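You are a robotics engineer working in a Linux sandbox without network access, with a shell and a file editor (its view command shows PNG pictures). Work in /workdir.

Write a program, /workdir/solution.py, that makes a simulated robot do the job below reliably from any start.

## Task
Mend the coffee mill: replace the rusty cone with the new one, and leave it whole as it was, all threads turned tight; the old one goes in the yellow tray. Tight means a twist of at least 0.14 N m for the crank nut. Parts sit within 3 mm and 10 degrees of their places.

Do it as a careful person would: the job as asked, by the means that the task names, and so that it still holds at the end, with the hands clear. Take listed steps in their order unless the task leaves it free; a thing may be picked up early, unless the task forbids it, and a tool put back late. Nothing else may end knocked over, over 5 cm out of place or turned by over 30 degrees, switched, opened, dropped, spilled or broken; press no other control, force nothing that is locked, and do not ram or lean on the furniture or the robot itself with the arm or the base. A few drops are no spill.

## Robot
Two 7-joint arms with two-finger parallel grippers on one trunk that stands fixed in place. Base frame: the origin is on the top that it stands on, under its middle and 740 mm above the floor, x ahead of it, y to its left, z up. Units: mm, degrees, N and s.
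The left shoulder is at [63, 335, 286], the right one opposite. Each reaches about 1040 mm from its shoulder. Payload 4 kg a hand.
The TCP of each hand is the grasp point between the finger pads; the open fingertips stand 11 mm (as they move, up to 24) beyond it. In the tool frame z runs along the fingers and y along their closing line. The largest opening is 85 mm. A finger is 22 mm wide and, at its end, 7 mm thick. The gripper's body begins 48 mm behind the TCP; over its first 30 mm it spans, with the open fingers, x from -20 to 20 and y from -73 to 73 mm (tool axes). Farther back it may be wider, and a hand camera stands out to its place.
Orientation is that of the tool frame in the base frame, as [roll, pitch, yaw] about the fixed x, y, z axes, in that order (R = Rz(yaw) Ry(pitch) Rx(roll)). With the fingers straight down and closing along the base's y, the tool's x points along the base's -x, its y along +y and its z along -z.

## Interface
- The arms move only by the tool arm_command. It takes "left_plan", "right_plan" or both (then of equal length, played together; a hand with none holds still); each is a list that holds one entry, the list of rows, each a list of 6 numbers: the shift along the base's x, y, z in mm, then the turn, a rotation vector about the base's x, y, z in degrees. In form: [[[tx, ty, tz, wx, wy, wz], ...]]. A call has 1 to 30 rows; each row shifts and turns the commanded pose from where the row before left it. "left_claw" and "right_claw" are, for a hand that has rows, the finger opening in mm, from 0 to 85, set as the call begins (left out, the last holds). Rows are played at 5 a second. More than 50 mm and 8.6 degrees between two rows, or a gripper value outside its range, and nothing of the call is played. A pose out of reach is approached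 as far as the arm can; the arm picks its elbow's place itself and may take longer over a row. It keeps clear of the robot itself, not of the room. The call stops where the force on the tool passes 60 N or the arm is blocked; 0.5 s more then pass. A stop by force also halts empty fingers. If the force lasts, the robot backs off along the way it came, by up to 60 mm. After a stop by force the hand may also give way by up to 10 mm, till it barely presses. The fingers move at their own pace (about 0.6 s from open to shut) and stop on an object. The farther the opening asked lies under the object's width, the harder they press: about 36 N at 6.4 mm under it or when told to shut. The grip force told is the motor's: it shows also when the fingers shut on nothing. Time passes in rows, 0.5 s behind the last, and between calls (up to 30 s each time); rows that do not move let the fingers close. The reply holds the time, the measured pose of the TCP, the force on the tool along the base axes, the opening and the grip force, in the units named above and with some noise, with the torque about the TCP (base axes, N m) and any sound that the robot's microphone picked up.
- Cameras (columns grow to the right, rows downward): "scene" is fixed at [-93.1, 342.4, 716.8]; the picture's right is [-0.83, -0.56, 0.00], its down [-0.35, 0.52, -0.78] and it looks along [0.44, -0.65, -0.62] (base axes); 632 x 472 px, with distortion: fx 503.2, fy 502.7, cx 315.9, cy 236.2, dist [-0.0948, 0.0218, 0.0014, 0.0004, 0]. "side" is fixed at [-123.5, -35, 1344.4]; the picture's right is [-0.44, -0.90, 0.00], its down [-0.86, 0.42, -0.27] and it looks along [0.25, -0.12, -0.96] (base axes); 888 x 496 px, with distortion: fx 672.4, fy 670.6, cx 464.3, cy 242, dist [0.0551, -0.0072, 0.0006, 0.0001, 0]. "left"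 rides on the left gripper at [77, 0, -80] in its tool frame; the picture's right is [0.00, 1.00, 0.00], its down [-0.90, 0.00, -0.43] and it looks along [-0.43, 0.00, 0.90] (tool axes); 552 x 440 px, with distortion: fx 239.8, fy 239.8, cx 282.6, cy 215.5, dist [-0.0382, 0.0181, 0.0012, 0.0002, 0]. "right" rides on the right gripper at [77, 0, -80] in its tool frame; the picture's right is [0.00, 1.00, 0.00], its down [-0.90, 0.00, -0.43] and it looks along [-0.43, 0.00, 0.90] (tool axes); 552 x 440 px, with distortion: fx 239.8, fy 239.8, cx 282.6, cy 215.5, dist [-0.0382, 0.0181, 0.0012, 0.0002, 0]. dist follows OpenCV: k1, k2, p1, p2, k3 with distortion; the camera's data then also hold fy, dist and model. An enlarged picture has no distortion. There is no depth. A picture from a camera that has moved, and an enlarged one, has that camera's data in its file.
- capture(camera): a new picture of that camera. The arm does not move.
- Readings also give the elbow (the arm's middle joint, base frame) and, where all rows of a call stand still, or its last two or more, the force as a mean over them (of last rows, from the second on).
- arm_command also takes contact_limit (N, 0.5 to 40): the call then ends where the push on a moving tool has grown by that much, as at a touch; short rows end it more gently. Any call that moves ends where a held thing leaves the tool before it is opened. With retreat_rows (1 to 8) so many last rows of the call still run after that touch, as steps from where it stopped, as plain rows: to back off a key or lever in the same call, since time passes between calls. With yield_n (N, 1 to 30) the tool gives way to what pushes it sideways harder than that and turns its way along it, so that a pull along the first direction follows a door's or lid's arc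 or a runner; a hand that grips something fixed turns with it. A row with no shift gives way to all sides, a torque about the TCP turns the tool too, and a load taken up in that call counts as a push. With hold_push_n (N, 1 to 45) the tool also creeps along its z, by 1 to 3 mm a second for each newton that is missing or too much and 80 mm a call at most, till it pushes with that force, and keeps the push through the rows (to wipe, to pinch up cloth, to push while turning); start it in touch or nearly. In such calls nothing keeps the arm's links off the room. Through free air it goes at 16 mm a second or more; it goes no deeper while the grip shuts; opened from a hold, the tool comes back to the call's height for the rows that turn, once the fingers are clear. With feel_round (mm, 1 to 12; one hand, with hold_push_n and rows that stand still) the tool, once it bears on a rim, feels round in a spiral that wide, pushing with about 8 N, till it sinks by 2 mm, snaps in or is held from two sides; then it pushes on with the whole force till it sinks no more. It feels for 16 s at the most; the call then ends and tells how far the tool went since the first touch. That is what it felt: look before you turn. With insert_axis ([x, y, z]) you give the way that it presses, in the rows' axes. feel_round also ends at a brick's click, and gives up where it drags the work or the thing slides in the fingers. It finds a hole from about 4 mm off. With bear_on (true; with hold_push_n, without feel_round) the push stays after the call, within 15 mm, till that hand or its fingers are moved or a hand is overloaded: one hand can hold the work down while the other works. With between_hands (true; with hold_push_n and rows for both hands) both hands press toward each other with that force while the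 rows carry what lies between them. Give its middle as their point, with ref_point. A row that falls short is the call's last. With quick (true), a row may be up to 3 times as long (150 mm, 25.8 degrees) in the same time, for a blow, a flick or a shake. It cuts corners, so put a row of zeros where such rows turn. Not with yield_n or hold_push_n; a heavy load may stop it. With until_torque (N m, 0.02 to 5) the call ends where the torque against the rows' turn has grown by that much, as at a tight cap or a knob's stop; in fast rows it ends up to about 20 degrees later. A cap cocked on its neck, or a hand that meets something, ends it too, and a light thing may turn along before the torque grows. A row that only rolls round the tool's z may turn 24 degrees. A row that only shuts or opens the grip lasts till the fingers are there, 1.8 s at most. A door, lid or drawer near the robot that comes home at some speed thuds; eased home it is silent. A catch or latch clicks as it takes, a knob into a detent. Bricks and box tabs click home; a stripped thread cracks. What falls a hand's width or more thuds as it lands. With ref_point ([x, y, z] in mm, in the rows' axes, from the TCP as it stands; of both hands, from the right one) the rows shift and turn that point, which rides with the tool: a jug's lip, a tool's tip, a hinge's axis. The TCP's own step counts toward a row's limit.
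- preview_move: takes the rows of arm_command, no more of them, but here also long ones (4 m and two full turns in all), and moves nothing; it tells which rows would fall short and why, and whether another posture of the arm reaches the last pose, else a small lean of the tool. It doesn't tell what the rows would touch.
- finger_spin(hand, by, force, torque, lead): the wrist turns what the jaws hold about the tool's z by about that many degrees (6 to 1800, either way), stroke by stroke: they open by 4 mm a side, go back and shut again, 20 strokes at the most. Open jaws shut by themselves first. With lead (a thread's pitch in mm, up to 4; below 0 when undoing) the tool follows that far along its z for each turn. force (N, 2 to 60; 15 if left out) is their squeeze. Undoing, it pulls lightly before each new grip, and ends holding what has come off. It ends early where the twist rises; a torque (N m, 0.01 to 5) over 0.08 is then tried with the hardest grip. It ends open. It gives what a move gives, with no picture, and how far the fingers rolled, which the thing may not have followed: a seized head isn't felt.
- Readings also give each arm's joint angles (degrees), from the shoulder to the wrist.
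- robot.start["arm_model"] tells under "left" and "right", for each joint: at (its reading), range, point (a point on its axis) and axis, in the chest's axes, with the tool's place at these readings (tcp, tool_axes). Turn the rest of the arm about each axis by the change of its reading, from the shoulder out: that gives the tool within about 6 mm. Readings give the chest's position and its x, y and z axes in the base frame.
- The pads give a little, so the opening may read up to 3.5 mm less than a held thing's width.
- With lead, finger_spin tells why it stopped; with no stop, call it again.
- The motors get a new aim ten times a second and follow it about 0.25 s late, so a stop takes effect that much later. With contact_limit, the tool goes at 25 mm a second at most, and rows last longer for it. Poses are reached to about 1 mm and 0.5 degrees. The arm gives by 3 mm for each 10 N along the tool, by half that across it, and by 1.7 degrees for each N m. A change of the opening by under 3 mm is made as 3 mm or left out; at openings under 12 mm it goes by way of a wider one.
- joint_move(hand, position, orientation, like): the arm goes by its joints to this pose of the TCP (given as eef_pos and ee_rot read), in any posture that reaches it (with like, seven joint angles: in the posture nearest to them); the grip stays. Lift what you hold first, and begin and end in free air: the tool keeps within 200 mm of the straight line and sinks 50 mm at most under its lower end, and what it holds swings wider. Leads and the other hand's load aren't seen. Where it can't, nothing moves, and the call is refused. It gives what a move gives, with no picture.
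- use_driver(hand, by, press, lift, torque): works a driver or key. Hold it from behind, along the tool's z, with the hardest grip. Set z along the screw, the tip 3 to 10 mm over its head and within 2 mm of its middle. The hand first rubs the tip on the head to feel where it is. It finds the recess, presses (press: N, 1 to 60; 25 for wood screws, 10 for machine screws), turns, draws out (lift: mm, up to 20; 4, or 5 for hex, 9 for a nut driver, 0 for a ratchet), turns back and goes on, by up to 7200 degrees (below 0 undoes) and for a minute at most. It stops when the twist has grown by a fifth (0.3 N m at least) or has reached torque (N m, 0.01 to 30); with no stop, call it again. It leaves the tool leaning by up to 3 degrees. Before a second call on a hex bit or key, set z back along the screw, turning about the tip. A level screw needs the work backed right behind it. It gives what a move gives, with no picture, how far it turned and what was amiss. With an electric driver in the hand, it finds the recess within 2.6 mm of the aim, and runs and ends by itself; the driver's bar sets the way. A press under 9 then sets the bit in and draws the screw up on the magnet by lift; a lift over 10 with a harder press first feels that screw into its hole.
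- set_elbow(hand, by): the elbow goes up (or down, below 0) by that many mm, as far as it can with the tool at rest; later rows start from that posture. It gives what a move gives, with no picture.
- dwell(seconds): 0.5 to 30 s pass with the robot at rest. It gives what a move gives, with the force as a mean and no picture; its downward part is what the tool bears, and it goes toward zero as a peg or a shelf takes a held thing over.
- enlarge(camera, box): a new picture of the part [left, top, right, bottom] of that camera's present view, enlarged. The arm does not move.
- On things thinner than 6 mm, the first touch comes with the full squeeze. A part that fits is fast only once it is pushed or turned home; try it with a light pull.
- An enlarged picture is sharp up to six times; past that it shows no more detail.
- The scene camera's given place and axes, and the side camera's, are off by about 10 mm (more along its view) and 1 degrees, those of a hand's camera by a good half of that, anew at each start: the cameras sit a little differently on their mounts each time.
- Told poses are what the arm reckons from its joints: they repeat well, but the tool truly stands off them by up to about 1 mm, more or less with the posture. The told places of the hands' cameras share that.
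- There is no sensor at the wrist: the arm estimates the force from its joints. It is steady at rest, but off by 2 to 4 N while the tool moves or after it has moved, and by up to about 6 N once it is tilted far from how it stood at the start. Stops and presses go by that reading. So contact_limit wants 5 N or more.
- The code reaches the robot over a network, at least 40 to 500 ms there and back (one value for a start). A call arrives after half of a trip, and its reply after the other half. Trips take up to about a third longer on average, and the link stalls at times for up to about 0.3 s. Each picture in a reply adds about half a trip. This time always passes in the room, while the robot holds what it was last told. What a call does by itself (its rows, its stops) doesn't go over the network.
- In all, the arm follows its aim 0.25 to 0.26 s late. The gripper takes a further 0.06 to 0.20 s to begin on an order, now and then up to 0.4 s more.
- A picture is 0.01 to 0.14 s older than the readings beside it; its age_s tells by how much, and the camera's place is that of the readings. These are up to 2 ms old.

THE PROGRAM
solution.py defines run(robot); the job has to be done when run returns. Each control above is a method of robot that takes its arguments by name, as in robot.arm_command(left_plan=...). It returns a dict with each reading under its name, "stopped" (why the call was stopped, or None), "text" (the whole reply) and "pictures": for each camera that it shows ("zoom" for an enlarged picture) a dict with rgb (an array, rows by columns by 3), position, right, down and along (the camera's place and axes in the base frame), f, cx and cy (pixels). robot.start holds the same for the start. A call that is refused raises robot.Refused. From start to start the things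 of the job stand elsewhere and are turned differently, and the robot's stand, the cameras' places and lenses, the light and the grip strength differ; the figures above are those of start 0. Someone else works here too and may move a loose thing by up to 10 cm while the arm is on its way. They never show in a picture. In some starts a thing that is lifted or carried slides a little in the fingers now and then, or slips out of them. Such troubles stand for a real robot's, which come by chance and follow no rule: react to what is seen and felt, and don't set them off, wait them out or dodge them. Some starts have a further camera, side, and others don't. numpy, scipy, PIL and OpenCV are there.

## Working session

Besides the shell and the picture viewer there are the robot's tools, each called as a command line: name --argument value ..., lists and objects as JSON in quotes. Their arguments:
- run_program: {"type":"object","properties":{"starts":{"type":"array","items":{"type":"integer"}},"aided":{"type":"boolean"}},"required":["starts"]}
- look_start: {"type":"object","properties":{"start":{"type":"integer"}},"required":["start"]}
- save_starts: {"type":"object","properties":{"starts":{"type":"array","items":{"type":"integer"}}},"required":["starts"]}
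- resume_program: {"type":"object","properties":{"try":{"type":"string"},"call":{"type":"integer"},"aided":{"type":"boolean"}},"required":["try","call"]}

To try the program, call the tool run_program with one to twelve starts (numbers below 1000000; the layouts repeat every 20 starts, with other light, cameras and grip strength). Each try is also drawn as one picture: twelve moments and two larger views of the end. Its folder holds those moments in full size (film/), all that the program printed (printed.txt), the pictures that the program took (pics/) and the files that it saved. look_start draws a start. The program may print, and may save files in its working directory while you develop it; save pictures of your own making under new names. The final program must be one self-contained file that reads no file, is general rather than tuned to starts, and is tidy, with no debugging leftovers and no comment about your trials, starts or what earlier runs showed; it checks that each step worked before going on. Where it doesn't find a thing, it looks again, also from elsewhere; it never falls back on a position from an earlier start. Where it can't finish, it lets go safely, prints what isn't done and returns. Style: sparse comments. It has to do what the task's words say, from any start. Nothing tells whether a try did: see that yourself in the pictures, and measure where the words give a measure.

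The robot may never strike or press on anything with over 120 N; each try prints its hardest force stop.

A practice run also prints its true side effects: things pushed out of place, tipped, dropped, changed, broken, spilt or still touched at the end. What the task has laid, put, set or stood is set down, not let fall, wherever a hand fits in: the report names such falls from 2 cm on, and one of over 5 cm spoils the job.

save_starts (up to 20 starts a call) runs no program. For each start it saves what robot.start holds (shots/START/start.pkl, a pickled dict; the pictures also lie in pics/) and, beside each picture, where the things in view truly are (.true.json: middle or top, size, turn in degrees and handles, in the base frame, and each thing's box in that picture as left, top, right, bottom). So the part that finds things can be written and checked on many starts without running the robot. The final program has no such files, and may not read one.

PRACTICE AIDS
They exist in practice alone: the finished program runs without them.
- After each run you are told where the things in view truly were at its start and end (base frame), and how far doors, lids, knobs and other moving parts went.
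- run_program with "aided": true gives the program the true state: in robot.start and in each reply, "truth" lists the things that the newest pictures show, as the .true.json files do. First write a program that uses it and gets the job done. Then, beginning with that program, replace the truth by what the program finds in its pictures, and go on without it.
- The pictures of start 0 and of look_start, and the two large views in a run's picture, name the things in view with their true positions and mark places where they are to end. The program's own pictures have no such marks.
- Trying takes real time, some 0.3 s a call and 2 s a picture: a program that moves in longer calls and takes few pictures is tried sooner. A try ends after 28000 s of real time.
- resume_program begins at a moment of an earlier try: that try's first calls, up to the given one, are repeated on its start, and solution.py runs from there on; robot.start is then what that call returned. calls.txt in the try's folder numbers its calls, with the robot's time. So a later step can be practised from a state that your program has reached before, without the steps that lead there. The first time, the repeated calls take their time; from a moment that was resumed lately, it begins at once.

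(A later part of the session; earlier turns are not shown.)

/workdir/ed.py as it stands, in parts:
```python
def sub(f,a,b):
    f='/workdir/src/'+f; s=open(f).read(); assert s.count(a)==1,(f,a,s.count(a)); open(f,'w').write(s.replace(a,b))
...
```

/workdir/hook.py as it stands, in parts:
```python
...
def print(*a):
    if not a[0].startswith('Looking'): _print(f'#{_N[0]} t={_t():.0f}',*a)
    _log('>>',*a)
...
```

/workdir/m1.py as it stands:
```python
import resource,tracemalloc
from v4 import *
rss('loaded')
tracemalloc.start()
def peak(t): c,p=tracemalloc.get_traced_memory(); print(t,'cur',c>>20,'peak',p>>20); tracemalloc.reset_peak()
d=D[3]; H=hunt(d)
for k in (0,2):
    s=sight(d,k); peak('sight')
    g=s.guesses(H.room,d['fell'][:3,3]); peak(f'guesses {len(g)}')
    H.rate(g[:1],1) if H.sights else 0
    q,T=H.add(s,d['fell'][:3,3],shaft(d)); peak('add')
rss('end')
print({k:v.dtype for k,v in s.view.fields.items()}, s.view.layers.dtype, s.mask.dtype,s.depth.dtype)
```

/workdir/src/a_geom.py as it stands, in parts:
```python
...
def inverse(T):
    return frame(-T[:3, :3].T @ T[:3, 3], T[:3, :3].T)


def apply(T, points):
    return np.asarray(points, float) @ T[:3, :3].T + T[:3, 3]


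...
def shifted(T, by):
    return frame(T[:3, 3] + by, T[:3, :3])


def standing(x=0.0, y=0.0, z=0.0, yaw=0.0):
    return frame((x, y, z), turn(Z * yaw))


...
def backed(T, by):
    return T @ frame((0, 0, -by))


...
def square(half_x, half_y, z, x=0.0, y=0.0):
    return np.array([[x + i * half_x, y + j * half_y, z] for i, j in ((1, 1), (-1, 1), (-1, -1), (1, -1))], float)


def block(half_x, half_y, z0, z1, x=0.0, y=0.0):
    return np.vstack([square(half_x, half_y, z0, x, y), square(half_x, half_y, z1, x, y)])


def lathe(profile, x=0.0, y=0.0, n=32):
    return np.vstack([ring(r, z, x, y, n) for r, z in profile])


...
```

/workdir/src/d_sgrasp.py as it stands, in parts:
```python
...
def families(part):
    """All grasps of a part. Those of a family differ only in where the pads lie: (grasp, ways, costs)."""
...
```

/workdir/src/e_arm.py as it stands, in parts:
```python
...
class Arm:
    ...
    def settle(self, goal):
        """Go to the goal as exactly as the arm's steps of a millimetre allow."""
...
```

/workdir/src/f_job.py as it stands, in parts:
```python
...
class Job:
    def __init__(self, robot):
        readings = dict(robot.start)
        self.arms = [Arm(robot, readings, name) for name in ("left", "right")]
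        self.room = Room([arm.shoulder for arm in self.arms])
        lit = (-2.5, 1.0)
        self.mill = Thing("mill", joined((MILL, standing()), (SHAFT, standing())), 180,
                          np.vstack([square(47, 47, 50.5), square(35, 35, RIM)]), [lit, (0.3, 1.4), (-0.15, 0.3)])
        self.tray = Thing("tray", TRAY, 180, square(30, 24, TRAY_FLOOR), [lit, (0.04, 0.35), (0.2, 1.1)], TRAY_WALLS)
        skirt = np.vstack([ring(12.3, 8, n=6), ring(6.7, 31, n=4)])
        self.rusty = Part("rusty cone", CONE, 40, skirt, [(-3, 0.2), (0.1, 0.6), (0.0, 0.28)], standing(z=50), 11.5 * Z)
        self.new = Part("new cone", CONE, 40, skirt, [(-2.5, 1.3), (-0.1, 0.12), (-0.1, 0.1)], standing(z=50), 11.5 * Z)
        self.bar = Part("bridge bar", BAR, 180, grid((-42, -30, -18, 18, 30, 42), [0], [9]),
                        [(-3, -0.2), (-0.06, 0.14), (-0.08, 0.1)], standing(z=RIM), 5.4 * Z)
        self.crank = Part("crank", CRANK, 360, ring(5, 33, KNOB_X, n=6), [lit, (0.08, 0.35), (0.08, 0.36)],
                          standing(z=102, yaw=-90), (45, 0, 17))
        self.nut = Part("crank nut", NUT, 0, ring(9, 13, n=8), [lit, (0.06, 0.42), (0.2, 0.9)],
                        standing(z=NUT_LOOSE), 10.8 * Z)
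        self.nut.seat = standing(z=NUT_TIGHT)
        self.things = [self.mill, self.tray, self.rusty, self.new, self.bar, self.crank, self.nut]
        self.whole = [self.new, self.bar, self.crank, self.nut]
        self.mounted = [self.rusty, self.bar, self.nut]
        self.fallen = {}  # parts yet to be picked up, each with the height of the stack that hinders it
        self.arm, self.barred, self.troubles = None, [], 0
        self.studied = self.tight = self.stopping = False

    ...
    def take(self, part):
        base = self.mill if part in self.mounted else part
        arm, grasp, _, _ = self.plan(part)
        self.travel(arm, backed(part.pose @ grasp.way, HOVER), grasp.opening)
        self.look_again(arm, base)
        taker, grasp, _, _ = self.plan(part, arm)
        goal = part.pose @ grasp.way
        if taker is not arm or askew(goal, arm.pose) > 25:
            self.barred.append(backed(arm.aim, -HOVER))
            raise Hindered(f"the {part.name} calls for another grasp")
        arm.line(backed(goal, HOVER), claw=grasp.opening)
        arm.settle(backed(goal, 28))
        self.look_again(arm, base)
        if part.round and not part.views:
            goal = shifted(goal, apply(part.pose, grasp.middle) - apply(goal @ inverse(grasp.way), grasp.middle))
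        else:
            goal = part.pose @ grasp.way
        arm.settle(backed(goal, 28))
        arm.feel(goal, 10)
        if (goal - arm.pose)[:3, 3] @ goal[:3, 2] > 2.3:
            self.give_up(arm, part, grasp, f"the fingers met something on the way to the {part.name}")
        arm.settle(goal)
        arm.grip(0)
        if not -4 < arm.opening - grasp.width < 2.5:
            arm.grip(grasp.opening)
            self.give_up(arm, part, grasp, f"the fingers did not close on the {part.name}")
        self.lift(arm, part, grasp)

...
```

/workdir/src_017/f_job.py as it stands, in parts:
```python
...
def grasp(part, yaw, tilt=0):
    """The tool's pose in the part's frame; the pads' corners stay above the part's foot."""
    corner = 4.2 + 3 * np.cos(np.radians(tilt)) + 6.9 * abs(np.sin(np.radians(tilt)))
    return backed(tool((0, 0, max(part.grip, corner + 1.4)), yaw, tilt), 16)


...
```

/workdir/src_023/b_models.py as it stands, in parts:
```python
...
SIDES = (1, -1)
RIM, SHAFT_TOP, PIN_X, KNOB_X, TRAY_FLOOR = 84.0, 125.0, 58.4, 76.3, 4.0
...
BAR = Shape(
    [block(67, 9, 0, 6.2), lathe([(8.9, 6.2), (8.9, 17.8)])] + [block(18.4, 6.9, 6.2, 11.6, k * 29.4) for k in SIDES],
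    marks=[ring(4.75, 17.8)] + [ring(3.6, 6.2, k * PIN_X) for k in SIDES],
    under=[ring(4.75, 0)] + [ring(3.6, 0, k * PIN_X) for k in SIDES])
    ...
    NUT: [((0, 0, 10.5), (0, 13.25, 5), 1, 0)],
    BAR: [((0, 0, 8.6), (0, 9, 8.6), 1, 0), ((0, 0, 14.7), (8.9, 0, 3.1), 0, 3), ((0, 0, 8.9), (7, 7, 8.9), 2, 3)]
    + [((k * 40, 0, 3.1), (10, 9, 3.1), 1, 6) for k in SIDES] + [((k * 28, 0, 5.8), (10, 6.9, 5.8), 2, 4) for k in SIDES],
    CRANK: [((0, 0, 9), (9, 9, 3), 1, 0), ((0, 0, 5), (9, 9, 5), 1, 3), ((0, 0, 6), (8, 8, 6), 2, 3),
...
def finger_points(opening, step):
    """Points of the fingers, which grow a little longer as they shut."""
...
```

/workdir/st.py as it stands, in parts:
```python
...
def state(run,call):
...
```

```bash
cd /workdir; sed -n 421,820p src/f_job.py
```

```text
        self.lift(arm, part, grasp)

    def give_up(self, arm, part, grasp, why):
        part.tried.append((grasp.kind, lean(part.pose)))
        self.barred.append(arm.aim)
        arm.line(backed(arm.aim, HOVER), 15)
        raise Hindered(why)

    def lift(self, arm, part, grasp):
        held, start, mounted = inverse(arm.pose) @ part.pose, arm.aim, part in self.mounted
        arm.part, arm.grasp, arm.held = part, grasp, shifted(held, -Y * apply(held, grasp.middle)[1])
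        if mounted:
            self.mounted.remove(part)
            stuck = arm.feel(shifted(start, Z * (SHAFT_TOP + 8 - part.pose[2, 3])), 12)
        else:
            stuck = part.views and arm.feel(backed(start, 55), 14)
        if stuck:
            arm.feel(start, 7)
            arm.release(grasp.opening)
            self.mounted += [part] * mounted
            self.give_up(arm, part, grasp, f"the {part.name} sticks")
        if not grasp.plain:
            part.tried.append((grasp.kind, lean(part.pose)))
        self.fallen.pop(part, None)
        part.views = []

    def spot_is_free(self, arm, T):
        view = arm.see_all()
        hidden = self.hidden(arm, view)
        points = (apply(T, arm.part.points)[::2, None] + ring(14, 0, n=6)).reshape(-1, 3) * [1, 1, 0]
        points = points[view.pick(~ndimage.binary_dilation(hidden, iterations=8), points)]
        taken = points[~view.pick(plain_pixels(view, 1.8), points)]
        if len(taken) <= 0.1 * len(points) + 2:
            return True
        self.room.block(taken.mean(0), 30, 50)
        return False

    def set_down(self, arm, T, target):
        part = arm.part
        self.travel(arm, shifted(T @ inverse(arm.held), Z * HOVER))
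        if target == "tray":
            before = self.tray.pose
            self.look_again(arm, self.tray)
            T = shifted(T, (self.tray.pose - before)[:3, 3])
        elif not self.spot_is_free(arm, T):
            raise Hindered("the spot is taken")
        arm.line(shifted(T @ inverse(arm.held), Z * 35))
        if not self.check_hold(arm):
            raise Hindered(f"the {part.name} has shifted in the fingers")
        floor = TRAY_FLOOR * (target == "tray")
        calm = lean(T @ inverse(part.rest)) < 4 and T[2, 3] < floor + 4
        goal = T @ inverse(arm.held)
        arm.line(shifted(goal, Z * 30))
        arm.feel(shifted(goal, -Z * (4 if calm else 0)), 6)
        if arm.pose[2, 3] > goal[2, 3] + 4:
            part.misses += 1
            if part.misses < 2:
                arm.line(shifted(goal, Z * HOVER))
                if target == "aside":
                    self.room.block(T[:3, 3], 35, 30)
                raise Hindered(f"the {part.name} touched down too soon")
            calm = False
        arm.release(round(arm.grasp.width + (15 if calm and target == "aside" else 8)))
        part.pose, part.lost = shifted(T, Z * calm * (floor + part.rest[2, 3] - T[2, 3])), not calm
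        part.misses = 0
        self.progress()
        if slide_off(arm.aim).any():
            arm.line(shifted(arm.aim, slide_off(arm.aim)), 4)
        arm.line(backed(arm.aim, HOVER), 45 if calm else 8)
        if calm:
            self.look_again(arm, part)

    def set_on_mill(self, arm, T):
        part = arm.part
        seat = inverse(self.mill.pose) @ T
        self.travel(arm, raised(T @ inverse(arm.held), CARRY))
        self.look_again(arm, self.mill)
        T = self.mill.pose @ seat
        above = shifted(T, Z * (SHAFT_TOP + 5 - T[2, 3]) + heading(137 * part.misses) * min(0.4 * part.misses, 1.2))
        arm.line(shifted(above @ inverse(arm.held), Z * 7))
        if not self.check_hold(arm):
            raise Hindered(f"the {part.name} has shifted in the fingers")
        arm.settle(above @ inverse(arm.held))
        goal = shifted(arm.aim, Z * (T[2, 3] - above[2, 3] - 3))
        for push in (lambda: arm.feel(goal, 7), lambda: arm.feel(goal, 11),
                     lambda: arm.play([arm.aim] * 2, hold_push_n=8, feel_round=3)):
            push()
            short = (arm.pose @ arm.held)[2, 3] - T[2, 3]
            if short < (2 if part is self.nut else 4):
                break
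        else:
            part.misses += 1
            arm.feel(shifted(arm.aim, Z * (above[2, 3] - T[2, 3] - short + 5)), 15)
            raise Hindered(f"the {part.name} stopped {short:.0f} mm short of its seat")
        arm.release(round(arm.grasp.width + 15))
        part.pose, part.seat, part.misses = T, seat, 0
        self.mounted.append(part)
        self.progress()
        arm.line(backed(arm.aim, HOVER))
        if self.examine(arm, part, T, 2)[0] < LIKELY - 0.1:
            part.lost = True
            raise Hindered(f"the {part.name} is not to be seen on its seat")

    # the nut

    def nut_grasp(self, roll):
        return plain_grasp(self.nut, bearing(self.mill.pose[:3, 3] - self.arm.shoulder) + roll)

    def on_nut(self, roll):
        return standing(*self.nut.pose[:3, 3]) @ self.nut_grasp(roll).way

    def set_nut(self, height):
        self.nut.seat = standing(z=height)
        self.nut.pose = self.mill.pose @ self.nut.seat

    def reach_for_nut(self):
        """Check the mill's place, put the open fingers round the nut, and measure how high it stands."""
        arm, nut = self.arm, self.nut
        self.travel(arm, backed(self.on_nut(0), 50), NUT_OPENING)
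        self.look_again(arm, self.mill)
        arm.settle(backed(self.on_nut(0), 22))
        view = arm.see(apply(nut.pose, NUT.bulk), 10)
        rises = span(7, 0.3)[:, None] * Z
        T = shifted(nut.pose, rises[scan(view, NUT, nut.pose, rises, 0.5).argmax()])
        T = fit([view], NUT, T, (0.05, 0.3, 2, 0, 0, 0), 1.5, axes=arm.pose)
        if agreement([view], NUT, T)[0] < 0.25:
            nut.lost = True
            raise Hindered("the nut is not on the shaft")
        self.set_nut(T[2, 3] - self.mill.pose[2, 3])
        if arm.feel(self.on_nut(0), 10):
            raise Hindered("the fingers met something on the way to the nut")
        return nut.seat[2, 3]

    def roll_to(self, roll, rise=0.0, step=23.0):
        arm = self.arm
        angle = roll - arm.stance()[5]
        n = int(abs(angle) / step) + 1
        arm.follow([frame(arm.aim[:3, 3] + Z * rise * t, turn(Z * angle * t) @ arm.aim[:3, :3])
                    for t in np.arange(1, n + 1) / n])

    def stroke(self):
        """Undo the nut by one sweep of the wrist, and keep hold of it. Gives the pose in which it was gripped."""
        arm, rise = self.arm, PITCH * SWEEP / 360
        arm.grip(NUT_OPENING)
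        self.roll_to(-SWEEP / 2)
        arm.settle(self.on_nut(-SWEEP / 2))
        arm.grip(0)
        if not -4 < arm.opening - self.nut_grasp(0).width < 2.5:
            raise Hindered("the fingers did not close on the nut")
        gripped = arm.pose
        self.roll_to(SWEEP / 2, rise, 20)
        self.set_nut(min(self.nut.seat[2, 3] + rise, NUT_LOOSE))
        return gripped

    def undo_nut(self):
        """Run the nut up its thread, watching that it follows, then try after each stroke whether it is free."""
        arm, self.tight = self.arm, False
        for _ in range(7):
            strokes = int((NUT_LOOSE - 0.5 - self.reach_for_nut()) / PITCH * 360 / SWEEP - 0.8)
            if strokes < 1:
                break
            for _ in range(min(strokes, 6)):
                self.stroke()
            arm.grip(NUT_OPENING)
            self.roll_to(0)
        else:
            raise Unfinished("the nut does not follow its thread")
        for _ in range(9):
            before, aim = self.stroke(), arm.aim
            arm.play([shifted(aim, Z * rise) for rise in (1, 2, 3, 4, 4)])
            if arm.pose[2, 3] > before[2, 3] + 2.3:
                self.set_nut(NUT_LOOSE)
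                self.nut.pose = shifted(self.nut.pose, (arm.pose - before)[:3, 3])
                return self.lift(arm, self.nut, self.nut_grasp(0))
            arm.line(aim)
        raise Hindered("the nut does not come off")

    def tighten_nut(self):
        """Turn the nut until it stands low and has twice borne a twist well above the one asked for."""
        arm, firm, torque = self.arm, 0, 2.5 * TIGHT
        height = self.reach_for_nut()
        for _ in range(10):
            self.roll_to(90)
            arm.settle(self.on_nut(90))
            by = np.clip(360 * (height - NUT_TIGHT) / PITCH, 200, 900)
            stop = arm.call("finger_spin", hand=arm.name, by=float(by), lead=PITCH, force=30, torque=torque)["stopped"]
            arm.grip(NUT_OPENING)
            self.roll_to(0)
            before, height = height, self.reach_for_nut()
            low = height < NUT_TIGHT + 2.4
            firm = firm + 1 if low and "rose to the torque" in (stop or "") else 0
            if firm == 2:
                print(f"The nut stands at {height:.1f} mm and has borne {torque:.2f} N m.")
                self.tight = True
                return self.progress()
            if low and not firm and before < NUT_TIGHT + 1:
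                torque = max(0.8 * torque, 1.5 * TIGHT)
        raise Unfinished("the nut does not go tight")

    # the whole

    def survey(self):
        for arm in sorted(self.arms, key=lambda arm: -arm.pose[2, 3]):
            out, azimuth, _, *attitude = arm.polar(arm.aim)
            arm.follow(paced(arm.swing(arm.from_polar(HOME, azimuth, 450, *attitude))))
        for arm in self.arms:
            arm.follow(paced(arm.swing(tool((330, 170 * arm.side, 450), 0, 8))))
            arm.raise_elbow()
            arm.easy = [arm.read(what).tolist() for what in ("eef_pos", "ee_rot", "joint angles")]
        views = {}
        for arm in self.arms:
            if not (arm.calibrate() or arm.calibrate()):
                raise Unfinished(f"the {arm.name} camera does not show the fingers as it should")
            arm.white = table_colour(arm.see_all())
            views[arm] = arm.see_all(sharp=True)
        for thing in (self.mill, self.tray, self.new):
            best = 0.0, None
            for arm, view in views.items():
                if best[0] < SURE:
                    best = max(best, self.pick_out(arm, view, thing, (300, 0), 560), key=lambda found: found[0])
            if best[0] > LIKELY:
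                self.note(thing, best[1])
        if self.mill.pose is not None:
            self.find_crank(views.values())
        for arm, view in views.items():
            self.map_room(arm, view)
        for thing in (self.mill, self.tray, self.new):
            if thing.pose is None:
                self.search(thing)
        self.arm = min(self.arms, key=lambda arm: abs(np.linalg.norm((self.mill.pose[:3, 3] - arm.shoulder)[:2]) - 470))

    def find_crank(self, views):
        """See how the bar and the crank point. The mill's x is along the bar, its -y on the crank's side."""
        def best(part, angles):
            poses = [self.mill.pose @ standing(z=part.seat[2, 3], yaw=a) for a in angles]
            return max(poses, key=lambda T: sum(scan(view, part.shape, T, np.zeros((1, 3)), 1.5, screens)[0]
                                                + 0.2 * colour_share(view, part, T) for view in views))

        screens = [(NUT, self.nut.pose)]
        crank = fit(views, CRANK, best(self.crank, range(0, 360, 3)), (0, 0, 0, 0, 0, 3), 3, screens)
        screens.append((CRANK, crank))
        T = best(self.bar, (0, 90)) @ inverse(self.bar.seat)
        self.mill.pose = T @ standing(yaw=180 * (crank[:3, 0] @ T[:3, 1] > 0))
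        self.crank.home = self.crank.seat = inverse(self.mill.pose) @ crank
        self.mounted = [self.rusty, self.bar, self.crank, self.nut]
        self.note(self.mill, self.mill.pose)

    def study_mill(self):
        """Look at the whole mill from three sides, which also tells the camera's place more exactly."""
        arm, views = self.arm, []
        for roll in (-70, 70, 0):
            self.travel(arm, backed(self.on_nut(roll), 95), 85)
            self.look_again(arm, self.mill)
            if views and apart(first, self.mill.pose) > 5:
                raise Hindered("the mill has been moved")
            first = self.mill.pose
            views.append(arm.see(apply(self.mill.pose, ring(92, 60)), 5))
        self.find_crank(views)
        whole = joined((self.mill.shape, standing()), *[(part.shape, part.seat) for part in self.mounted[1:]])
        T, change = adjust([(view, whole, (), None) for view in views] + arm.pad_sights, self.mill.pose,
                           (2, 2, 0.5, 0, 0, 2), 2, mount_spread=(1, 1, 1, 0.3, 0.3, 0.3))
        arm.mount = arm.mount @ change
        self.note(self.mill, T)
        self.find_crank(views)
        self.studied = True

    def in_tray(self):
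        x, y, z = apply(inverse(self.tray.pose) @ self.rusty.pose, CONE.middle)
        return abs(x) < 44 and abs(y) < 37 and z < 30 and not any(arm.part is self.rusty for arm in self.arms)

    def due(self):
        """The part that is next to go on the mill, if the stack is right so far and nothing else comes first."""
        n = len(self.mounted)
        return self.whole[n] if n < 4 and self.mounted == self.whole[:n] and self.in_tray() else None

    def destination(self, part):
        if part is self.rusty:
            return "tray"
        ready = part is self.due() and all(other is part for other in self.fallen) and not self.stopping
        return "mill" if ready else "aside"

    def take_off(self):
        if self.mounted[-1] is self.nut:
            self.undo_nut()
        else:
            self.take(self.mounted[-1])

    def pick_up(self, part):
        """Get a fallen part back. Where it cannot be seen or reached, parts of the mill come off first."""
        if part in self.mounted or len(self.mounted) >= self.fallen[part]:
            return self.take_off()
        try:
            self.hunt(part) if part.lost else self.take(part)
        except Beyond as trouble:
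            if not self.mounted:
                raise
            print(f"Trouble: {trouble}.")
            part.lost, self.fallen[part] = True, len(self.mounted)

    def inspect(self):
        """A last look at the tray and at what lies in it."""
        arm = self.go_and_see(self.tray.pose[:3, 3], 200, [])
        if arm:
            self.look_again(arm, self.tray)
            self.look_again(arm, self.rusty)

    def step(self):
        """Do the one thing that is next. Tells whether the job is done."""
        holder = self.holder
        lost = next((thing for thing in self.things if thing.lost and thing not in self.fallen), None)
        if lost in (self.mill, self.tray):
            self.search(lost)
        elif not self.studied:
            self.study_mill()
        elif holder:
            _, _, target, T = self.plan(holder.part)
            self.set_on_mill(holder, T) if target == "mill" else self.set_down(holder, T, target)
        elif lost:
            self.hunt(lost)
            if lost in self.mounted and not lost.alike(lost.seat, lost.home, 3 + 5 * (lost is self.nut), 10):
                self.fallen[lost] = np.inf
        elif self.fallen:
            self.pick_up(list(self.fallen)[-1])
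        elif self.mounted != self.whole[:len(self.mounted)]:
            self.take_off()
        elif not self.in_tray():
            self.take(self.rusty)
        elif self.due():
            self.take(self.due())
        elif not self.tight:
            self.tighten_nut()
        else:
            self.inspect()
            return True
        return False

    def progress(self):
        self.barred, self.troubles = [], 0

    def mend(self):
        self.survey()
        for _ in range(110):
            try:
                if self.step():
                    return
            except Dropped as drop:
                arm, part = drop.args
                print(f"Trouble: the {part.name} slipped out of the fingers.")
                part.lost, self.fallen[part] = True, np.inf
                arm.grip(arm.grasp.opening)
                arm.play(paced([arm.aim, backed(arm.aim, 45)], 20))
            except Bumped as trouble:
                print(f"Trouble: {trouble}.")
                self.troubles += 4
                self.barred += [trouble.goal] * 3
                self.mill.lost = self.tray.lost = True
            except Hindered as trouble:
                print(f"Trouble: {trouble}.")
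                self.troubles += 1
            if self.troubles > 12:
                break
        raise Unfinished("too much went wrong")

    def undone(self):
        tasks = [] if self.studied and self.in_tray() else ["put the rusty cone in the tray"]
        tasks += [f"fit the {part.name}" for n, part in enumerate(self.whole, 1) if self.mounted[:n] != self.whole[:n]]
        return tasks + ["tighten the nut"] * (not self.tight)

    def withdraw(self, arm):
        """Set down whatever is still held, and take the hand away."""
        for _ in range(3):
            with suppress(Hindered, Dropped, Unfinished):
                if arm.part:
                    _, _, target, T = self.plan(arm.part)
                    self.set_down(arm, T, target)
        held, arm.part = arm.part, None
        if held:
            arm.feel(shifted(arm.aim, -Z * arm.aim[2, 3]), 6)
        arm.loosen()
        arm.play(paced([arm.aim, raised(backed(arm.aim, 40), 240)]))


def run(robot):
    job = Job(robot)
    try:
        job.mend()
        print("The mill is mended.")
    except (Unfinished, Hindered, robot.Refused) as trouble:
        print(f"Stopping, as {trouble}. Not done: {', '.join(job.undone()) or 'the last check'}.")
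    job.stopping = True
    for arm in job.arms:
        job.withdraw(arm)
```

```bash
cd /workdir; cat m1.py; echo ------; cat m2.py; echo -----; cat st.py; echo ----; cat hook.py; cat hook_drop.py; cat tr.sh
```

```text
import resource,tracemalloc
from v4 import *
rss('loaded')
tracemalloc.start()
def peak(t): c,p=tracemalloc.get_traced_memory(); print(t,'cur',c>>20,'peak',p>>20); tracemalloc.reset_peak()
d=D[3]; H=hunt(d)
for k in (0,2):
    s=sight(d,k); peak('sight')
    g=s.guesses(H.room,d['fell'][:3,3]); peak(f'guesses {len(g)}')
    H.rate(g[:1],1) if H.sights else 0
    q,T=H.add(s,d['fell'][:3,3],shaft(d)); peak('add')
rss('end')
print({k:v.dtype for k,v in s.view.fields.items()}, s.view.layers.dtype, s.mask.dtype,s.depth.dtype)
------
import resource,tracemalloc
rss('bare')
from rv import *
rss('imports')
tracemalloc.start()
def peak(t): c,p=tracemalloc.get_traced_memory(); print(t,'cur',c>>20,'peak',p>>20); tracemalloc.reset_peak()
class RB: start=pickle.load(open('shots/13/start.pkl','rb'))
J=Job(RB); peak('job')
R=recs('023_start13')[:30]; peak('recs')
e=[x for x in R if 'all' in x['tag'] and x['f']>400][0]
v=mkview(e); peak('view')
for th in (J.mill,J.tray,J.new):
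    blur=1.6 if th.shape.radius<40 else 3.0
    cells = grid(span(560, 1.2 * blur), span(560, 1.2 * blur), [0]) + (300,0,0)
    cells = cells[v.covers(v.project(cells), -20)]
    rests = [standing(yaw=a) for a in yaws(th, 20 if th.round else 5)]
    b=bare_table(v,v.stencil(pieces(*v.screens[0]),6)); peak('bare')
    t0=time.time(); s=spot(v,th,cells,rests,blur,b,count=5); peak(f'spot {th.name} {len(cells)} {time.time()-t0:.1f}s {s[0][:2,3]}')
rss('spot')
from st import state
J,P,r=state('023_start13',613); del r; peak('state')
for p in (J.crank,J.bar,J.nut,J.new):
    families(p); peak('families')
    outcomes(p); peak('outcomes')
    sketches(p.shape); peak('sketches')
J.plan(J.crank); peak('plan')
J.plan(J.nut); peak('plan')
rss('end')
-----
# state(run, call) -> Job in the recorded state
from rv import *
def state(run,call):
    s=int(run.split('start')[1])%20
    class RB: start=pickle.load(open(f'shots/{s}/start.pkl','rb'))
    J=Job(RB); P={t.name:t for t in J.things}
    r=pickle.load(open(f'runs/{run}/rec.pkl','rb'))
    e=[x for x in r['rec'] if int(x['tag'].split()[0])<=call][-1]
    J.room.height=r['height'].copy(); J.room.update()
    for n,T in e['world'].items(): P[n].pose=T
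    J.mounted=[P[n] for n in e['mounted']]
    e0=[x for x in r['rec'] if 'crank' in x['mounted']]
    e0=[x for x in e0 if 'crank nut' in x['mounted']][-1] if 0 else next(x for x in e0[::-1] if 'rusty cone' in x['mounted'])
    J.crank.home=J.crank.seat=inverse(e0['world']['mill'])@e0['world']['crank']
    J.arm=min(J.arms,key=lambda arm: abs(np.linalg.norm((e0['world']['mill'][:3,3]-arm.shoulder)[:2])-470))
    J.studied=True
    return J,P,r
----


# ---- dev hooks
import resource as _rs, pickle as _pk, time as _tm, traceback as _tb
_REC=[]; _TR={}; _J=[None]; _LOG=open('trace.txt','w'); _N=[0]; _print=print
_NAMES={'mill':'coffee mill','tray':'scrap','crank':'mill crank'}
def _t(): return _J[0].arms[0].readings['time'] if _J[0] else 0
def _log(*a): _print(f'#{_N[0]} t={_t():.0f}',*a,file=_LOG,flush=True)
def print(*a):
    if not a[0].startswith('Looking'): _print(f'#{_N[0]} t={_t():.0f}',*a)
    _log('>>',*a)
def _ps(T): return 'None' if T is None else f"({T[0,3]:.1f},{T[1,3]:.1f},{T[2,3]:.1f} y{bearing(T[:,0]):.1f} l{lean(T):.1f})"
def _tru(th):
    t=_TR.get(_NAMES.get(th.name,th.name)); return '' if not t else f"TRUE {t.get('centre',t.get('top'))} y{t['yaw']} t{t.get('tilt')}"
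class _R:
    def __init__(s,r): s.r=r; s.start=r.start; s.Refused=r.Refused
    def __getattr__(s,n):
        def f(**k):
            r=getattr(s.r,n)(**k); _N[0]+=1
            for t in r.get('truth') or []: _TR[t['name']]=t
            ex=[l for l in r['text'].split('\n') if not l.startswith(('left_','right_','time','chest','right joints','left joints'))]
            if n=='preview_move':
                if 'every row is in reach' not in r['text']: _log('  preview',r['text'][:300])
            elif n!='enlarge':
                h=k.get('hand') or ('left' if 'left_plan' in k else 'right')
                _log('  ',n,h,{a:(len(b[0]) if 'plan' in a else b) for a,b in k.items() if a!='hand'},r[h+'_eef_pos'],r[h+'_ee_rot'],'F',r[h+'_wrist_force'],'M',r[h+'_moment'][2],'w',r[h+'_grip_width'],'el',r[h+'_elbow'],'q7',r[h+'_joint angles'][6],r['stopped'] or '',[l[:200] for l in ex if 'heard' in l or 'reach' in l or n=='finger_spin'])
            return r
        return f
def _keep(tag,view,items):
    _REC.append(dict(tag=f'{_N[0]} {tag}',jpg=cv2.imencode('.png',view.rgb)[1],f=view.f,cx=view.centre[0],cy=view.centre[1],pose=view.pose,white=view.white,tool=view.screens[0][1] if view.screens else None,w=_W[0],items=items,
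        world={t.name:t.pose for t in _J[0].things},truth=dict(_TR),mounted=[p.name for p in _J[0].mounted]))
_V=[None]; _W=[0]
def _wrap(cls,name,after):
    old=getattr(cls,name)
    def f(self,*a,**k):
        pre=a[0].held if name=='check_hold' else None
        r=old(self,*a,**k); after(self,r,pre,*a,**k); return r
    setattr(cls,name,f)
def _view(s,r,_,p): _V[0]=r; _W[0]=s.opening
_wrap(Arm,'view',_view)
_wrap(Arm,'see_all',lambda s,r,_,**k:_keep('all',r,[]))
def _ex(s,r,_,arm,th,T,*a,**k):
    _log('examine',th.name,f'q={r[0]:.2f}',f'col={colour_share(_V[0],th,r[1],s.screens(th,r[1])):.2f}',_ps(r[1]),'from',_ps(T),_tru(th)); _keep(f'{th.name} {r[0]:.2f}',_V[0],[(th.name,r[1])])
_wrap(Job,'examine',_ex)
def _ch(s,r,pre,arm):
    d=arm.held@inverse(pre); g=arm.grasp.middle
    _log('hold',arm.part.name,f'ok={r} q={agreement([_V[0]],arm.part.shape,arm.pose@arm.held)[0]:.2f} shift',(apply(arm.held,g)-apply(pre,g)).round(2),'turn',rotvec(d).round(1),_ps(arm.pose@arm.held),_tru(arm.part)); _keep(f'hold {r}',_V[0],[(arm.part.name,arm.pose@arm.held)])
_wrap(Job,'check_hold',_ch)
_wrap(Job,'plan',lambda s,r,_,p,h=None:_log("plan",p.name,_ps(p.pose),r.arm.name,'kind',r.grasp.kind,'at',apply(inverse(r.grasp.way),r.grasp.middle).round(1),'w',r.grasp.width,r.grasp.opening,'picktilt',round(180-lean(p.pose@r.grasp.way)),r.target,_ps(r.pose),'puttilt',round(180-lean(r.pose@r.grasp.way))))
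def _add(s,r,_,sight,*a): _log('hunt',s.part.name,f'{r[0]:.2f}',_rs.getrusage(0).ru_maxrss>>10,_ps(r[1]),apply(r[1],s.part.shape.middle).round(1),_tru(s.part)); _REC[-1]['items']=[(s.part.name,r[1])]; _REC[-1]['tag']+=f' hunt {r[0]:.2f}'
_wrap(Hunt,'add',_add)
_ola=Job.look_again
def _la(s,arm,th):
    try: _ola(s,arm,th)
    finally:
        if th.views: _log('relook',th.name,np.round(agreement([_V[0]],th.shape,th.pose,s.screens(th,th.pose)),2),_ps(th.pose),_tru(th)); _keep('relook',_V[0],[(th.name,th.pose)])
Job.look_again=_la
def _nut(s,r,_): _log('nut',round(r,2),_tru(s.nut)); _keep(f'nut {r:.2f}',_V[0],[('crank nut',s.nut.pose)])
_wrap(Job,'reach_for_nut',_nut)
def _cal(s,r,_): D=inverse(CAMERA)@s.mount; _log('cal',s.name,r,D[:3,3].round(2),rotvec(D).round(2),[round(agreement([v],sh,np.eye(4))[0],2) for v,sh,_,_ in s.pad_sights])
_wrap(Arm,'calibrate',_cal)
_wrap(Job,'study_mill',lambda s,r,_:(_cal(s.arm,0,0),_log('mill',_ps(s.mill.pose),'crank',_ps(s.crank.seat))))
_wrap(Job,'__init__',lambda s,r,_,robot:_J.__setitem__(0,s))
_run=run
def run(robot):
    t0=_tm.time(); c0=_tm.process_time()
    try: _run(_R(robot))
    except Exception: _print(_tb.format_exc()[-1500:])
    finally:
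        _pk.dump(dict(rec=_REC,height=_J[0].room.height),open('rec.pkl','wb')); _print('real',round(_tm.time()-t0),'MB',_rs.getrusage(0).ru_maxrss>>10,'cpu',round(_tm.process_time()-c0))

# ---- dev: let a part go mid-carry, to practise the recovery
import os as _os, re as _re
_S=int(_re.search(r'start(\d+)',_os.getcwd()).group(1))
_rng=np.random.default_rng(_S)
_LIFTS=[('crank nut',1),('crank',1),('bridge bar',1),('rusty cone',1),('new cone',1),('bridge bar',2),('crank',2),('crank nut',2)]
_DROPS={_LIFTS[i]:_rng.uniform(35,160) for i in {_S%8,(_S+3+(_S//8)%3)%8}}
_G={'left':None}
_olift=Job.lift
def _lift(s,arm,part,grasp):
    key=(part.name,1 if part in s.mounted or part in (s.new,s.rusty) else 2 if s.due() is part and grasp.plain else 0)
    _G['left']=_DROPS.pop(key,None); _olift(s,arm,part,grasp)
Job.lift=_lift
_oplay=Arm.play
def _play(s,poses,claw=None,**o):
    if s.part and _G['left'] is not None:
        d=np.cumsum([apart(a,b) for a,b in zip([s.aim,*poses],poses)])
        if d[-1]>_G['left'] and 'contact_limit' not in o:
            i=int(np.searchsorted(d,_G['left']))+1; _G['left']=None
            _oplay(s,poses[:i],claw,**o); _log('FORCED DROP',s.part.name,_ps(s.pose@s.held)); part,s.part=s.part,None
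            _oplay(s,[s.aim],s.grasp.width+12); s.part=part
            return _oplay(s,[s.aim],0)
        _G['left']-=d[-1]
    return _oplay(s,poses,claw,**o)
Arm.play=_play
#!/bin/bash
# tr.sh RUN from to [all]
f=/workdir/runs/$1/trace.txt
if [ "$4" = all ]; then cat $f; else grep -v "arm_command\|set_elbow\|Looking" $f; fi | awk -F'[# ]' -v a=$2 -v b=$3 '$2>=a && $2<=b' | cut -c1-${W:-230}
```

```bash
cd /workdir; cp -r src src_027; cat > /tmp/e.py <<'EOF'
from ed import *
sub('b_models.py','''    [block(67, 9, 0, 6.2), lathe([(8.9, 6.2), (8.9, 17.8)])] + [block(18.4, 6.9, 6.2, 11.6, k * 29.4) for k in SIDES],
''','''    [block(67, 9, 0, 6.2), lathe([(8.9, 6.2), (8.9, 17.8)])],
    smooth=[np.vstack([square(18.5 - d, 7 - d, z, k * 29.4) for d, z in ((0, 6.2), (0, 11.3), (0.4, 12.7), (1.4, 13.6), (2.7, 14))])
            for k in SIDES],
''')
sub('b_models.py','((0, 0, 14.7), (8.9, 0, 3.1), 0, 3)','((0, 0, 17.8), (8.9, 0, 0), 0, 6)')
sub('b_models.py','((k * 28, 0, 5.8), (10, 6.9, 5.8), 2, 4)','((k * 28, 0, 7), (10, 5, 7), 2, 4)')
sub('f_job.py','standing(z=RIM), 5.4 * Z)','standing(z=RIM), 6 * Z)')
sub('f_job.py','''            goal = part.pose @ grasp.way
        arm.settle(backed(goal, 28))
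''','''            goal = part.pose @ grasp.way
        goal = shifted(goal, Z * max(1.1 - apply(goal, finger_points(grasp.opening, 7))[:, 2].min(), 0))
        arm.settle(backed(goal, 28))
''')
EOF
python /tmp/e.py; ./mk.sh; cat > /tmp/t.py <<'EOF'
from st import *
J,P,r=state('023_start13',613)
from collections import Counter
c=Counter()
for g,ways,costs in families(J.bar): c[g.kind[0]]+=1
print(c)
for g,ways,costs in families(J.bar):
    if g.kind[0]==1 and g.kind[2]==0: print(g.kind,costs.round(1),[apply(inverse(w),g.middle).round(1) for w in ways[:2]])
print(np.unique(J.bar.ends.round(1),axis=0))
EOF
python /tmp/t.py; grep -n "tighten\|finger_spin\|nut " runs/027_start7[2-9]/trace.txt | grep -i "finger_spin\| nut [0-9]" | tail -60 | cut -c1-330
```

```text
2121 solution.py
Counter({0: 72, 2: 72, 3: 72, 4: 72, 5: 66, 6: 66, 1: 28})
(1, 30, 0) [16.2] [array([-8. ,  0. , 19.1])]
(1, 40, 0) [16.2] [array([-8. ,  0. , 19.1])]
(1, 50, 0) [16.2] [array([-8. ,  0. , 19.1])]
(1, 60, 0) [16.2] [array([-8. ,  0. , 19.1])]
(1, 70, 0) [16.2] [array([-8. , -0. , 19.1])]
(1, 80, 0) [16.2] [array([-8. , -0. , 19.1])]
(1, 90, 0) [14.7 15.4 16.2 16.2] [array([-8. ,  0. , 16.1]), array([-8. ,  0. , 17.6])]
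(1, 270, 0) [14.7 15.4 16.2 16.2] [array([ 8. ,  0. , 16.1]), array([ 8. ,  0. , 17.6])]
(1, 280, 0) [16.2] [array([ 8. ,  0. , 19.1])]
(1, 290, 0) [16.2] [array([ 8. ,  0. , 19.1])]
(1, 300, 0) [16.2] [array([ 8. ,  0. , 19.1])]
(1, 310, 0) [16.2] [array([ 8. ,  0. , 19.1])]
(1, 320, 0) [16.2] [array([ 8. ,  0. , 19.1])]
(1, 330, 0) [16.2] [array([ 8. ,  0. , 19.1])]
[[ 0. -1.  0.]
 [-0.  0. -1.]
 [ 0.  0.  1.]
 [ 0.  1.  0.]]
runs/027_start75/trace.txt:299:#322 t=448    finger_spin left {'by': 900.0, 'lead': 1.0, 'force': 30, 'torque': 0.35000000000000003} [213.9, -9.5, 143.9] [-179.9, -1.0, -155.9] F [0.5, -1.0, 1.7] M -0.11 w 40.4 el [221.0, 229.1, 661.0] q7 67.6  ['fingers rolled: 900.0', 'strokes: 6']
runs/027_start75/trace.txt:306:#330 t=520 nut 117.31 TRUE [213.0, -10.0, 128.0] y23.0 t0
runs/027_start75/trace.txt:309:#333 t=522    finger_spin left {'by': 900.0, 'lead': 1.0, 'force': 30, 'torque': 0.35000000000000003} [213.5, -9.8, 140.7] [179.5, -0.1, 73.9] F [0.3, -0.4, 1.4] M -0.24 w 40.4 el [343.8, 242.1, 584.0] q7 168.8  ['fingers rolled: 851.0', 'strokes: 5']
runs/027_start75/trace.txt:317:#342 t=594 nut 116.08 TRUE [213.0, -10.0, 126.0] y-109.0 t0
runs/027_start75/trace.txt:320:#345 t=597    finger_spin left {'by': 639.8419223408598, 'lead': 1.0, 'force': 30, 'torque': 0.35000000000000003} [213.3, -9.6, 139.5] [-179.9, 0.0, 178.8] F [0.4, -1.0, 0.2] M 0.02 w 39.6 el [223.0, 225.1, 659.0] q7 90.2 the twist at the wrist rose to the torque asked for ['fingers rolled: 413.0',
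runs/027_start75/trace.txt:328:#354 t=640 nut 115.34 TRUE [213.0, -10.0, 125.0] y-158.0 t0
runs/027_start75/trace.txt:333:#359 t=644    finger_spin left {'by': 375.377390916471, 'lead': 1.0, 'force': 30, 'torque': 0.35000000000000003} [213.1, -9.9, 140.3] [180.0, -0.1, -2.5] F [0.7, -0.3, 0.9] M -0.12 w 40.0 el [19.1, 130.1, 654.0] q7 -31.9 the twist at the wrist rose to the torque asked for ['fingers rolled: 12.0', '
runs/027_start75/trace.txt:341:#368 t=672 nut 114.86 TRUE [213.0, -10.0, 125.0] y-158.0 t0
runs/027_start76/trace.txt:42:#66 t=87 nut 114.73 TRUE [229.0, 3.0, 125.0] y-56.0 t0
runs/027_start76/trace.txt:83:#108 t=153 nut 118.35 TRUE [229.0, 3.0, 128.0] y0.0 t0
runs/027_start76/trace.txt:107:#133 t=189 nut 119.94 TRUE [229.0, 3.0, 129.0] y-160.0 t0
runs/027_start76/trace.txt:316:#339 t=476 nut 121.02 TRUE [229.0, 3.0, 131.0] y-103.0 t0
runs/027_start76/trace.txt:319:#342 t=479    finger_spin right {'by': 900.0, 'lead': 1.0, 'force': 30, 'torque': 0.35000000000000003} [228.8, 3.5, 144.0] [179.3, -0.9, -26.8] F [-0.3, 0.2, 0.7] M -0.15 w 38.7 el [118.2, -183.9, 675.9] q7 -86.9  ['fingers rolled: 900.0', 'strokes: 6']
runs/027_start76/trace.txt:329:#353 t=556 nut 118.53 TRUE [229.0, 3.0, 128.0] y85.0 t0
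runs/027_start76/trace.txt:332:#356 t=558    finger_spin right {'by': 900.0, 'lead': 1.0, 'force': 30, 'torque': 0.35000000000000003} [229.4, 3.6, 141.7] [179.2, 0.2, -26.7] F [-0.3, -0.7, -0.5] M -0.14 w 38.1 el [122.1, -183.9, 676.1] q7 -84.8  ['fingers rolled: 900.0', 'strokes: 6']
runs/027_start76/trace.txt:340:#365 t=634 nut 115.32 TRUE [229.0, 3.0, 126.0] y-95.0 t0
runs/027_start76/trace.txt:343:#368 t=636    finger_spin right {'by': 366.4545897441616, 'lead': 1.0, 'force': 30, 'torque': 0.35000000000000003} [229.0, 3.3, 139.9] [180.0, 0.4, -33.3] F [-1.1, 0.2, 1.3] M -0.21 w 37.6 el [118.9, -185.0, 675.9] q7 -90.3  ['fingers rolled: 366.0', 'strokes: 3']
runs/027_start76/trace.txt:351:#377 t=671 nut 114.21 TRUE [229.0, 3.0, 125.0] y-101.0 t0
runs/027_start76/trace.txt:354:#380 t=673    finger_spin right {'by': 200.0, 'lead': 1.0, 'force': 30, 'torque': 0.35000000000000003} [228.8, 3.3, 139.4] [180.0, -0.2, 141.1] F [-0.2, -0.7, 0.1] M -0.19 w 38.7 el [340.0, -256.0, 591.0] q7 28.8 the twist at the wrist rose to the torque asked for ['fingers rolled: 11.0', 'strokes:
runs/027_start76/trace.txt:363:#390 t=694 nut 114.49 TRUE [229.0, 3.0, 125.0] y-104.0 t0
runs/027_start76/trace.txt:366:#393 t=697    finger_spin right {'by': 200.0, 'lead': 1.0, 'force': 30, 'torque': 0.35000000000000003} [229.1, 3.1, 139.5] [179.9, -0.2, 141.2] F [0.9, -0.1, 0.1] M -0.02 w 38.7 el [362.9, -256.1, 569.1] q7 24.7 the twist at the wrist rose to the torque asked for ['fingers rolled: 11.0', 'strokes: 
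runs/027_start76/trace.txt:374:#402 t=718 nut 115.21 TRUE [229.0, 3.0, 125.0] y-104.0 t0
runs/027_start77/trace.txt:41:#65 t=81 nut 114.9 TRUE [260.0, 17.0, 125.0] y22.0 t0
runs/027_start77/trace.txt:80:#105 t=150 nut 117.73 TRUE [260.0, 17.0, 128.0] y45.0 t0
runs/027_start77/trace.txt:110:#136 t=199 nut 120.56 TRUE [260.0, 17.0, 130.0] y44.0 t0
runs/027_start77/trace.txt:298:#321 t=450 nut 120.58 TRUE [260.0, 17.0, 131.0] y1.0 t0
runs/027_start77/trace.txt:301:#324 t=452    finger_spin right {'by': 900.0, 'lead': 1.0, 'force': 30, 'torque': 0.35000000000000003} [259.9, 16.5, 143.5] [179.9, -1.1, -31.0] F [2.1, 1.0, -0.6] M -0.04 w 38.8 el [126.1, -169.0, 669.0] q7 -86.2  ['fingers rolled: 900.0', 'strokes: 6']
runs/027_start77/trace.txt:311:#335 t=529 nut 118.36 TRUE [260.0, 17.0, 128.0] y172.0 t0
runs/027_start77/trace.txt:314:#338 t=532    finger_spin right {'by': 900.0, 'lead': 1.0, 'force': 30, 'torque': 0.35000000000000003} [259.7, 16.7, 142.0] [-180.0, 0.2, -30.1] F [1.0, 1.6, -0.2] M -0.04 w 38.1 el [133.9, -172.1, 669.0] q7 -84.3  ['fingers rolled: 900.0', 'strokes: 6']
runs/027_start77/trace.txt:322:#347 t=606 nut 115.89 TRUE [260.0, 17.0, 126.0] y-8.0 t0
runs/027_start77/trace.txt:325:#350 t=609    finger_spin right {'by': 573.5262829998339, 'lead': 1.0, 'force': 30, 'torque': 0.35000000000000003} [259.7, 16.2, 139.3] [180.0, 0.1, 21.8] F [1.3, 0.8, -0.5] M -0.07 w 38.1 el [161.0, -186.0, 668.1] q7 -40.5 the twist at the wrist rose to the torque asked for ['fingers rolled: 361.0
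runs/027_start77/trace.txt:333:#359 t=649 nut 114.21 TRUE [260.0, 17.0, 125.0] y0.0 t0
runs/027_start77/trace.txt:336:#362 t=652    finger_spin right {'by': 200.0, 'lead': 1.0, 'force': 30, 'torque': 0.35000000000000003} [259.9, 16.6, 139.3] [179.9, 0.0, 147.8] F [2.3, -0.3, -0.9] M -0.07 w 38.8 el [366.0, -256.0, 565.0] q7 37.3 the twist at the wrist rose to the torque asked for ['fingers rolled: 1.0', 'strokes: 
runs/027_start77/trace.txt:343:#370 t=670 nut 114.77 TRUE [260.0, 17.0, 125.0] y0.0 t0
runs/027_start78/trace.txt:42:#66 t=84 nut 114.55 TRUE [217.0, 109.0, 125.0] y-34.0 t0
runs/027_start78/trace.txt:84:#109 t=152 nut 116.64 TRUE [217.0, 109.0, 128.0] y6.0 t0
runs/027_start78/trace.txt:125:#151 t=218 nut 120.08 TRUE [217.0, 109.0, 131.0] y54.0 t0
runs/027_start78/trace.txt:398:#438 t=651 nut 119.78 TRUE [217.0, 109.0, 131.0] y-162.0 t0
runs/027_start78/trace.txt:401:#441 t=654    finger_spin right {'by': 900.0, 'lead': 1.0, 'force': 30, 'torque': 0.35000000000000003} [216.8, 108.1, 143.3] [179.5, -0.3, -19.3] F [1.1, 0.6, -2.6] M -0.15 w 39.0 el [135.9, -125.0, 645.0] q7 -89.4  ['fingers rolled: 900.0', 'strokes: 6']
runs/027_start78/trace.txt:409:#450 t=728 nut 117.68 TRUE [217.0, 109.0, 128.0] y18.0 t0
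runs/027_start78/trace.txt:414:#455 t=732    finger_spin right {'by': 900.0, 'lead': 1.0, 'force': 30, 'torque': 0.35000000000000003} [216.7, 108.0, 140.7] [-179.5, -0.7, -19.5] F [0.8, 0.8, -0.8] M -0.02 w 40.0 el [134.0, -126.1, 646.0] q7 -89.9  ['fingers rolled: 900.0', 'strokes: 6']
runs/027_start78/trace.txt:422:#464 t=806 nut 115.08 TRUE [217.0, 109.0, 126.0] y-164.0 t0
runs/027_start78/trace.txt:425:#467 t=809    finger_spin right {'by': 280.3040960456582, 'lead': 1.0, 'force': 30, 'torque': 0.35000000000000003} [216.2, 107.7, 140.2] [179.9, 0.0, -119.7] F [0.0, -1.0, -1.0] M -0.05 w 39.0 el [80.1, -103.0, 639.0] q7 -175.1  ['fingers rolled: 280.0', 'strokes: 2']
runs/027_start78/trace.txt:433:#476 t=832 nut 114.05 TRUE [217.0, 109.0, 125.0] y-85.0 t0
runs/027_start78/trace.txt:436:#479 t=835    finger_spin right {'by': 200.0, 'lead': 1.0, 'force': 30, 'torque': 0.28} [216.7, 108.0, 139.4] [179.9, -0.1, 83.0] F [0.3, -0.3, -0.2] M -0.24 w 38.1 el [271.0, -159.0, 606.9] q7 -17.6 the twist at the wrist rose to the torque asked for ['fingers rolled: 70.0', 'strokes: 3', 'stopped
runs/027_start78/trace.txt:444:#488 t=858 nut 114.76 TRUE [217.0, 109.0, 125.0] y-162.0 t0
runs/027_start78/trace.txt:448:#492 t=861    finger_spin right {'by': 200.0, 'lead': 1.0, 'force': 30, 'torque': 0.28} [216.0, 108.3, 139.4] [-179.8, -0.1, 156.2] F [1.0, 0.6, -1.3] M -0.19 w 39.7 el [375.0, -156.9, 503.9] q7 36.1 the twist at the wrist rose to the torque asked for ['fingers rolled: 1.0', 'strokes: 2', 'stopped:
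runs/027_start78/trace.txt:455:#500 t=880 nut 114.15 TRUE [217.0, 109.0, 125.0] y-161.0 t0
runs/027_start79/trace.txt:33:#57 t=75 nut 114.71 TRUE [216.0, -29.0, 125.0] y-101.0 t0
runs/027_start79/trace.txt:72:#97 t=134 nut 117.84 TRUE [216.0, -29.0, 128.0] y-84.0 t0
runs/027_start79/trace.txt:103:#129 t=180 nut 120.16 TRUE [216.0, -29.0, 130.0] y-83.0 t0
runs/027_start79/trace.txt:292:#315 t=417 nut 120.97 TRUE [217.0, -29.0, 131.0] y-131.0 t0
runs/027_start79/trace.txt:295:#318 t=419    finger_spin left {'by': 900.0, 'lead': 1.0, 'force': 30, 'torque': 0.35000000000000003} [217.1, -29.8, 144.1] [179.5, -0.2, -156.4] F [-0.7, 0.2, -1.1] M 0.06 w 38.0 el [226.0, 211.2, 653.0] q7 66.4  ['fingers rolled: 900.0', 'strokes: 6']
runs/027_start79/trace.txt:303:#327 t=490 nut 118.28 TRUE [217.0, -29.0, 128.0] y47.0 t0
runs/027_start79/trace.txt:307:#331 t=494    finger_spin left {'by': 900.0, 'lead': 1.0, 'force': 30, 'torque': 0.35000000000000003} [216.7, -29.8, 142.2] [-179.9, 0.7, 72.8] F [-1.5, 0.4, 0.1] M 0.05 w 38.0 el [347.9, 231.0, 576.0] q7 171.2  ['fingers rolled: 851.0', 'strokes: 5']
runs/027_start79/trace.txt:315:#340 t=564 nut 116.09 TRUE [217.0, -29.0, 126.0] y-85.0 t0
runs/027_start79/trace.txt:319:#344 t=568    finger_spin left {'by': 645.8355814685484, 'lead': 1.0, 'force': 30, 'torque': 0.35000000000000003} [216.3, -30.0, 140.2] [-180.0, 0.2, -154.2] F [-1.6, 0.5, 0.9] M 0.21 w 38.0 el [210.9, 205.1, 658.1] q7 66.5 the twist at the wrist rose to the torque asked for ['fingers rolled: 408.0
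runs/027_start79/trace.txt:327:#353 t=614 nut 114.66 TRUE [217.0, -29.0, 125.0] y-131.0 t0
runs/027_start79/trace.txt:330:#356 t=617    finger_spin left {'by': 200.0, 'lead': 1.0, 'force': 30, 'torque': 0.35000000000000003} [216.7, -29.5, 139.6] [179.8, 0.0, 22.8] F [-1.6, 0.8, -2.1] M 0.06 w 38.0 el [-42.2, 68.9, 599.8] q7 -42.4 the twist at the wrist rose to the torque asked for ['fingers rolled: 1.0', 'strokes: 2',
runs/027_start79/trace.txt:337:#364 t=635 nut 114.99 TRUE [217.0, -29.0, 125.0] y-132.0 t0
```

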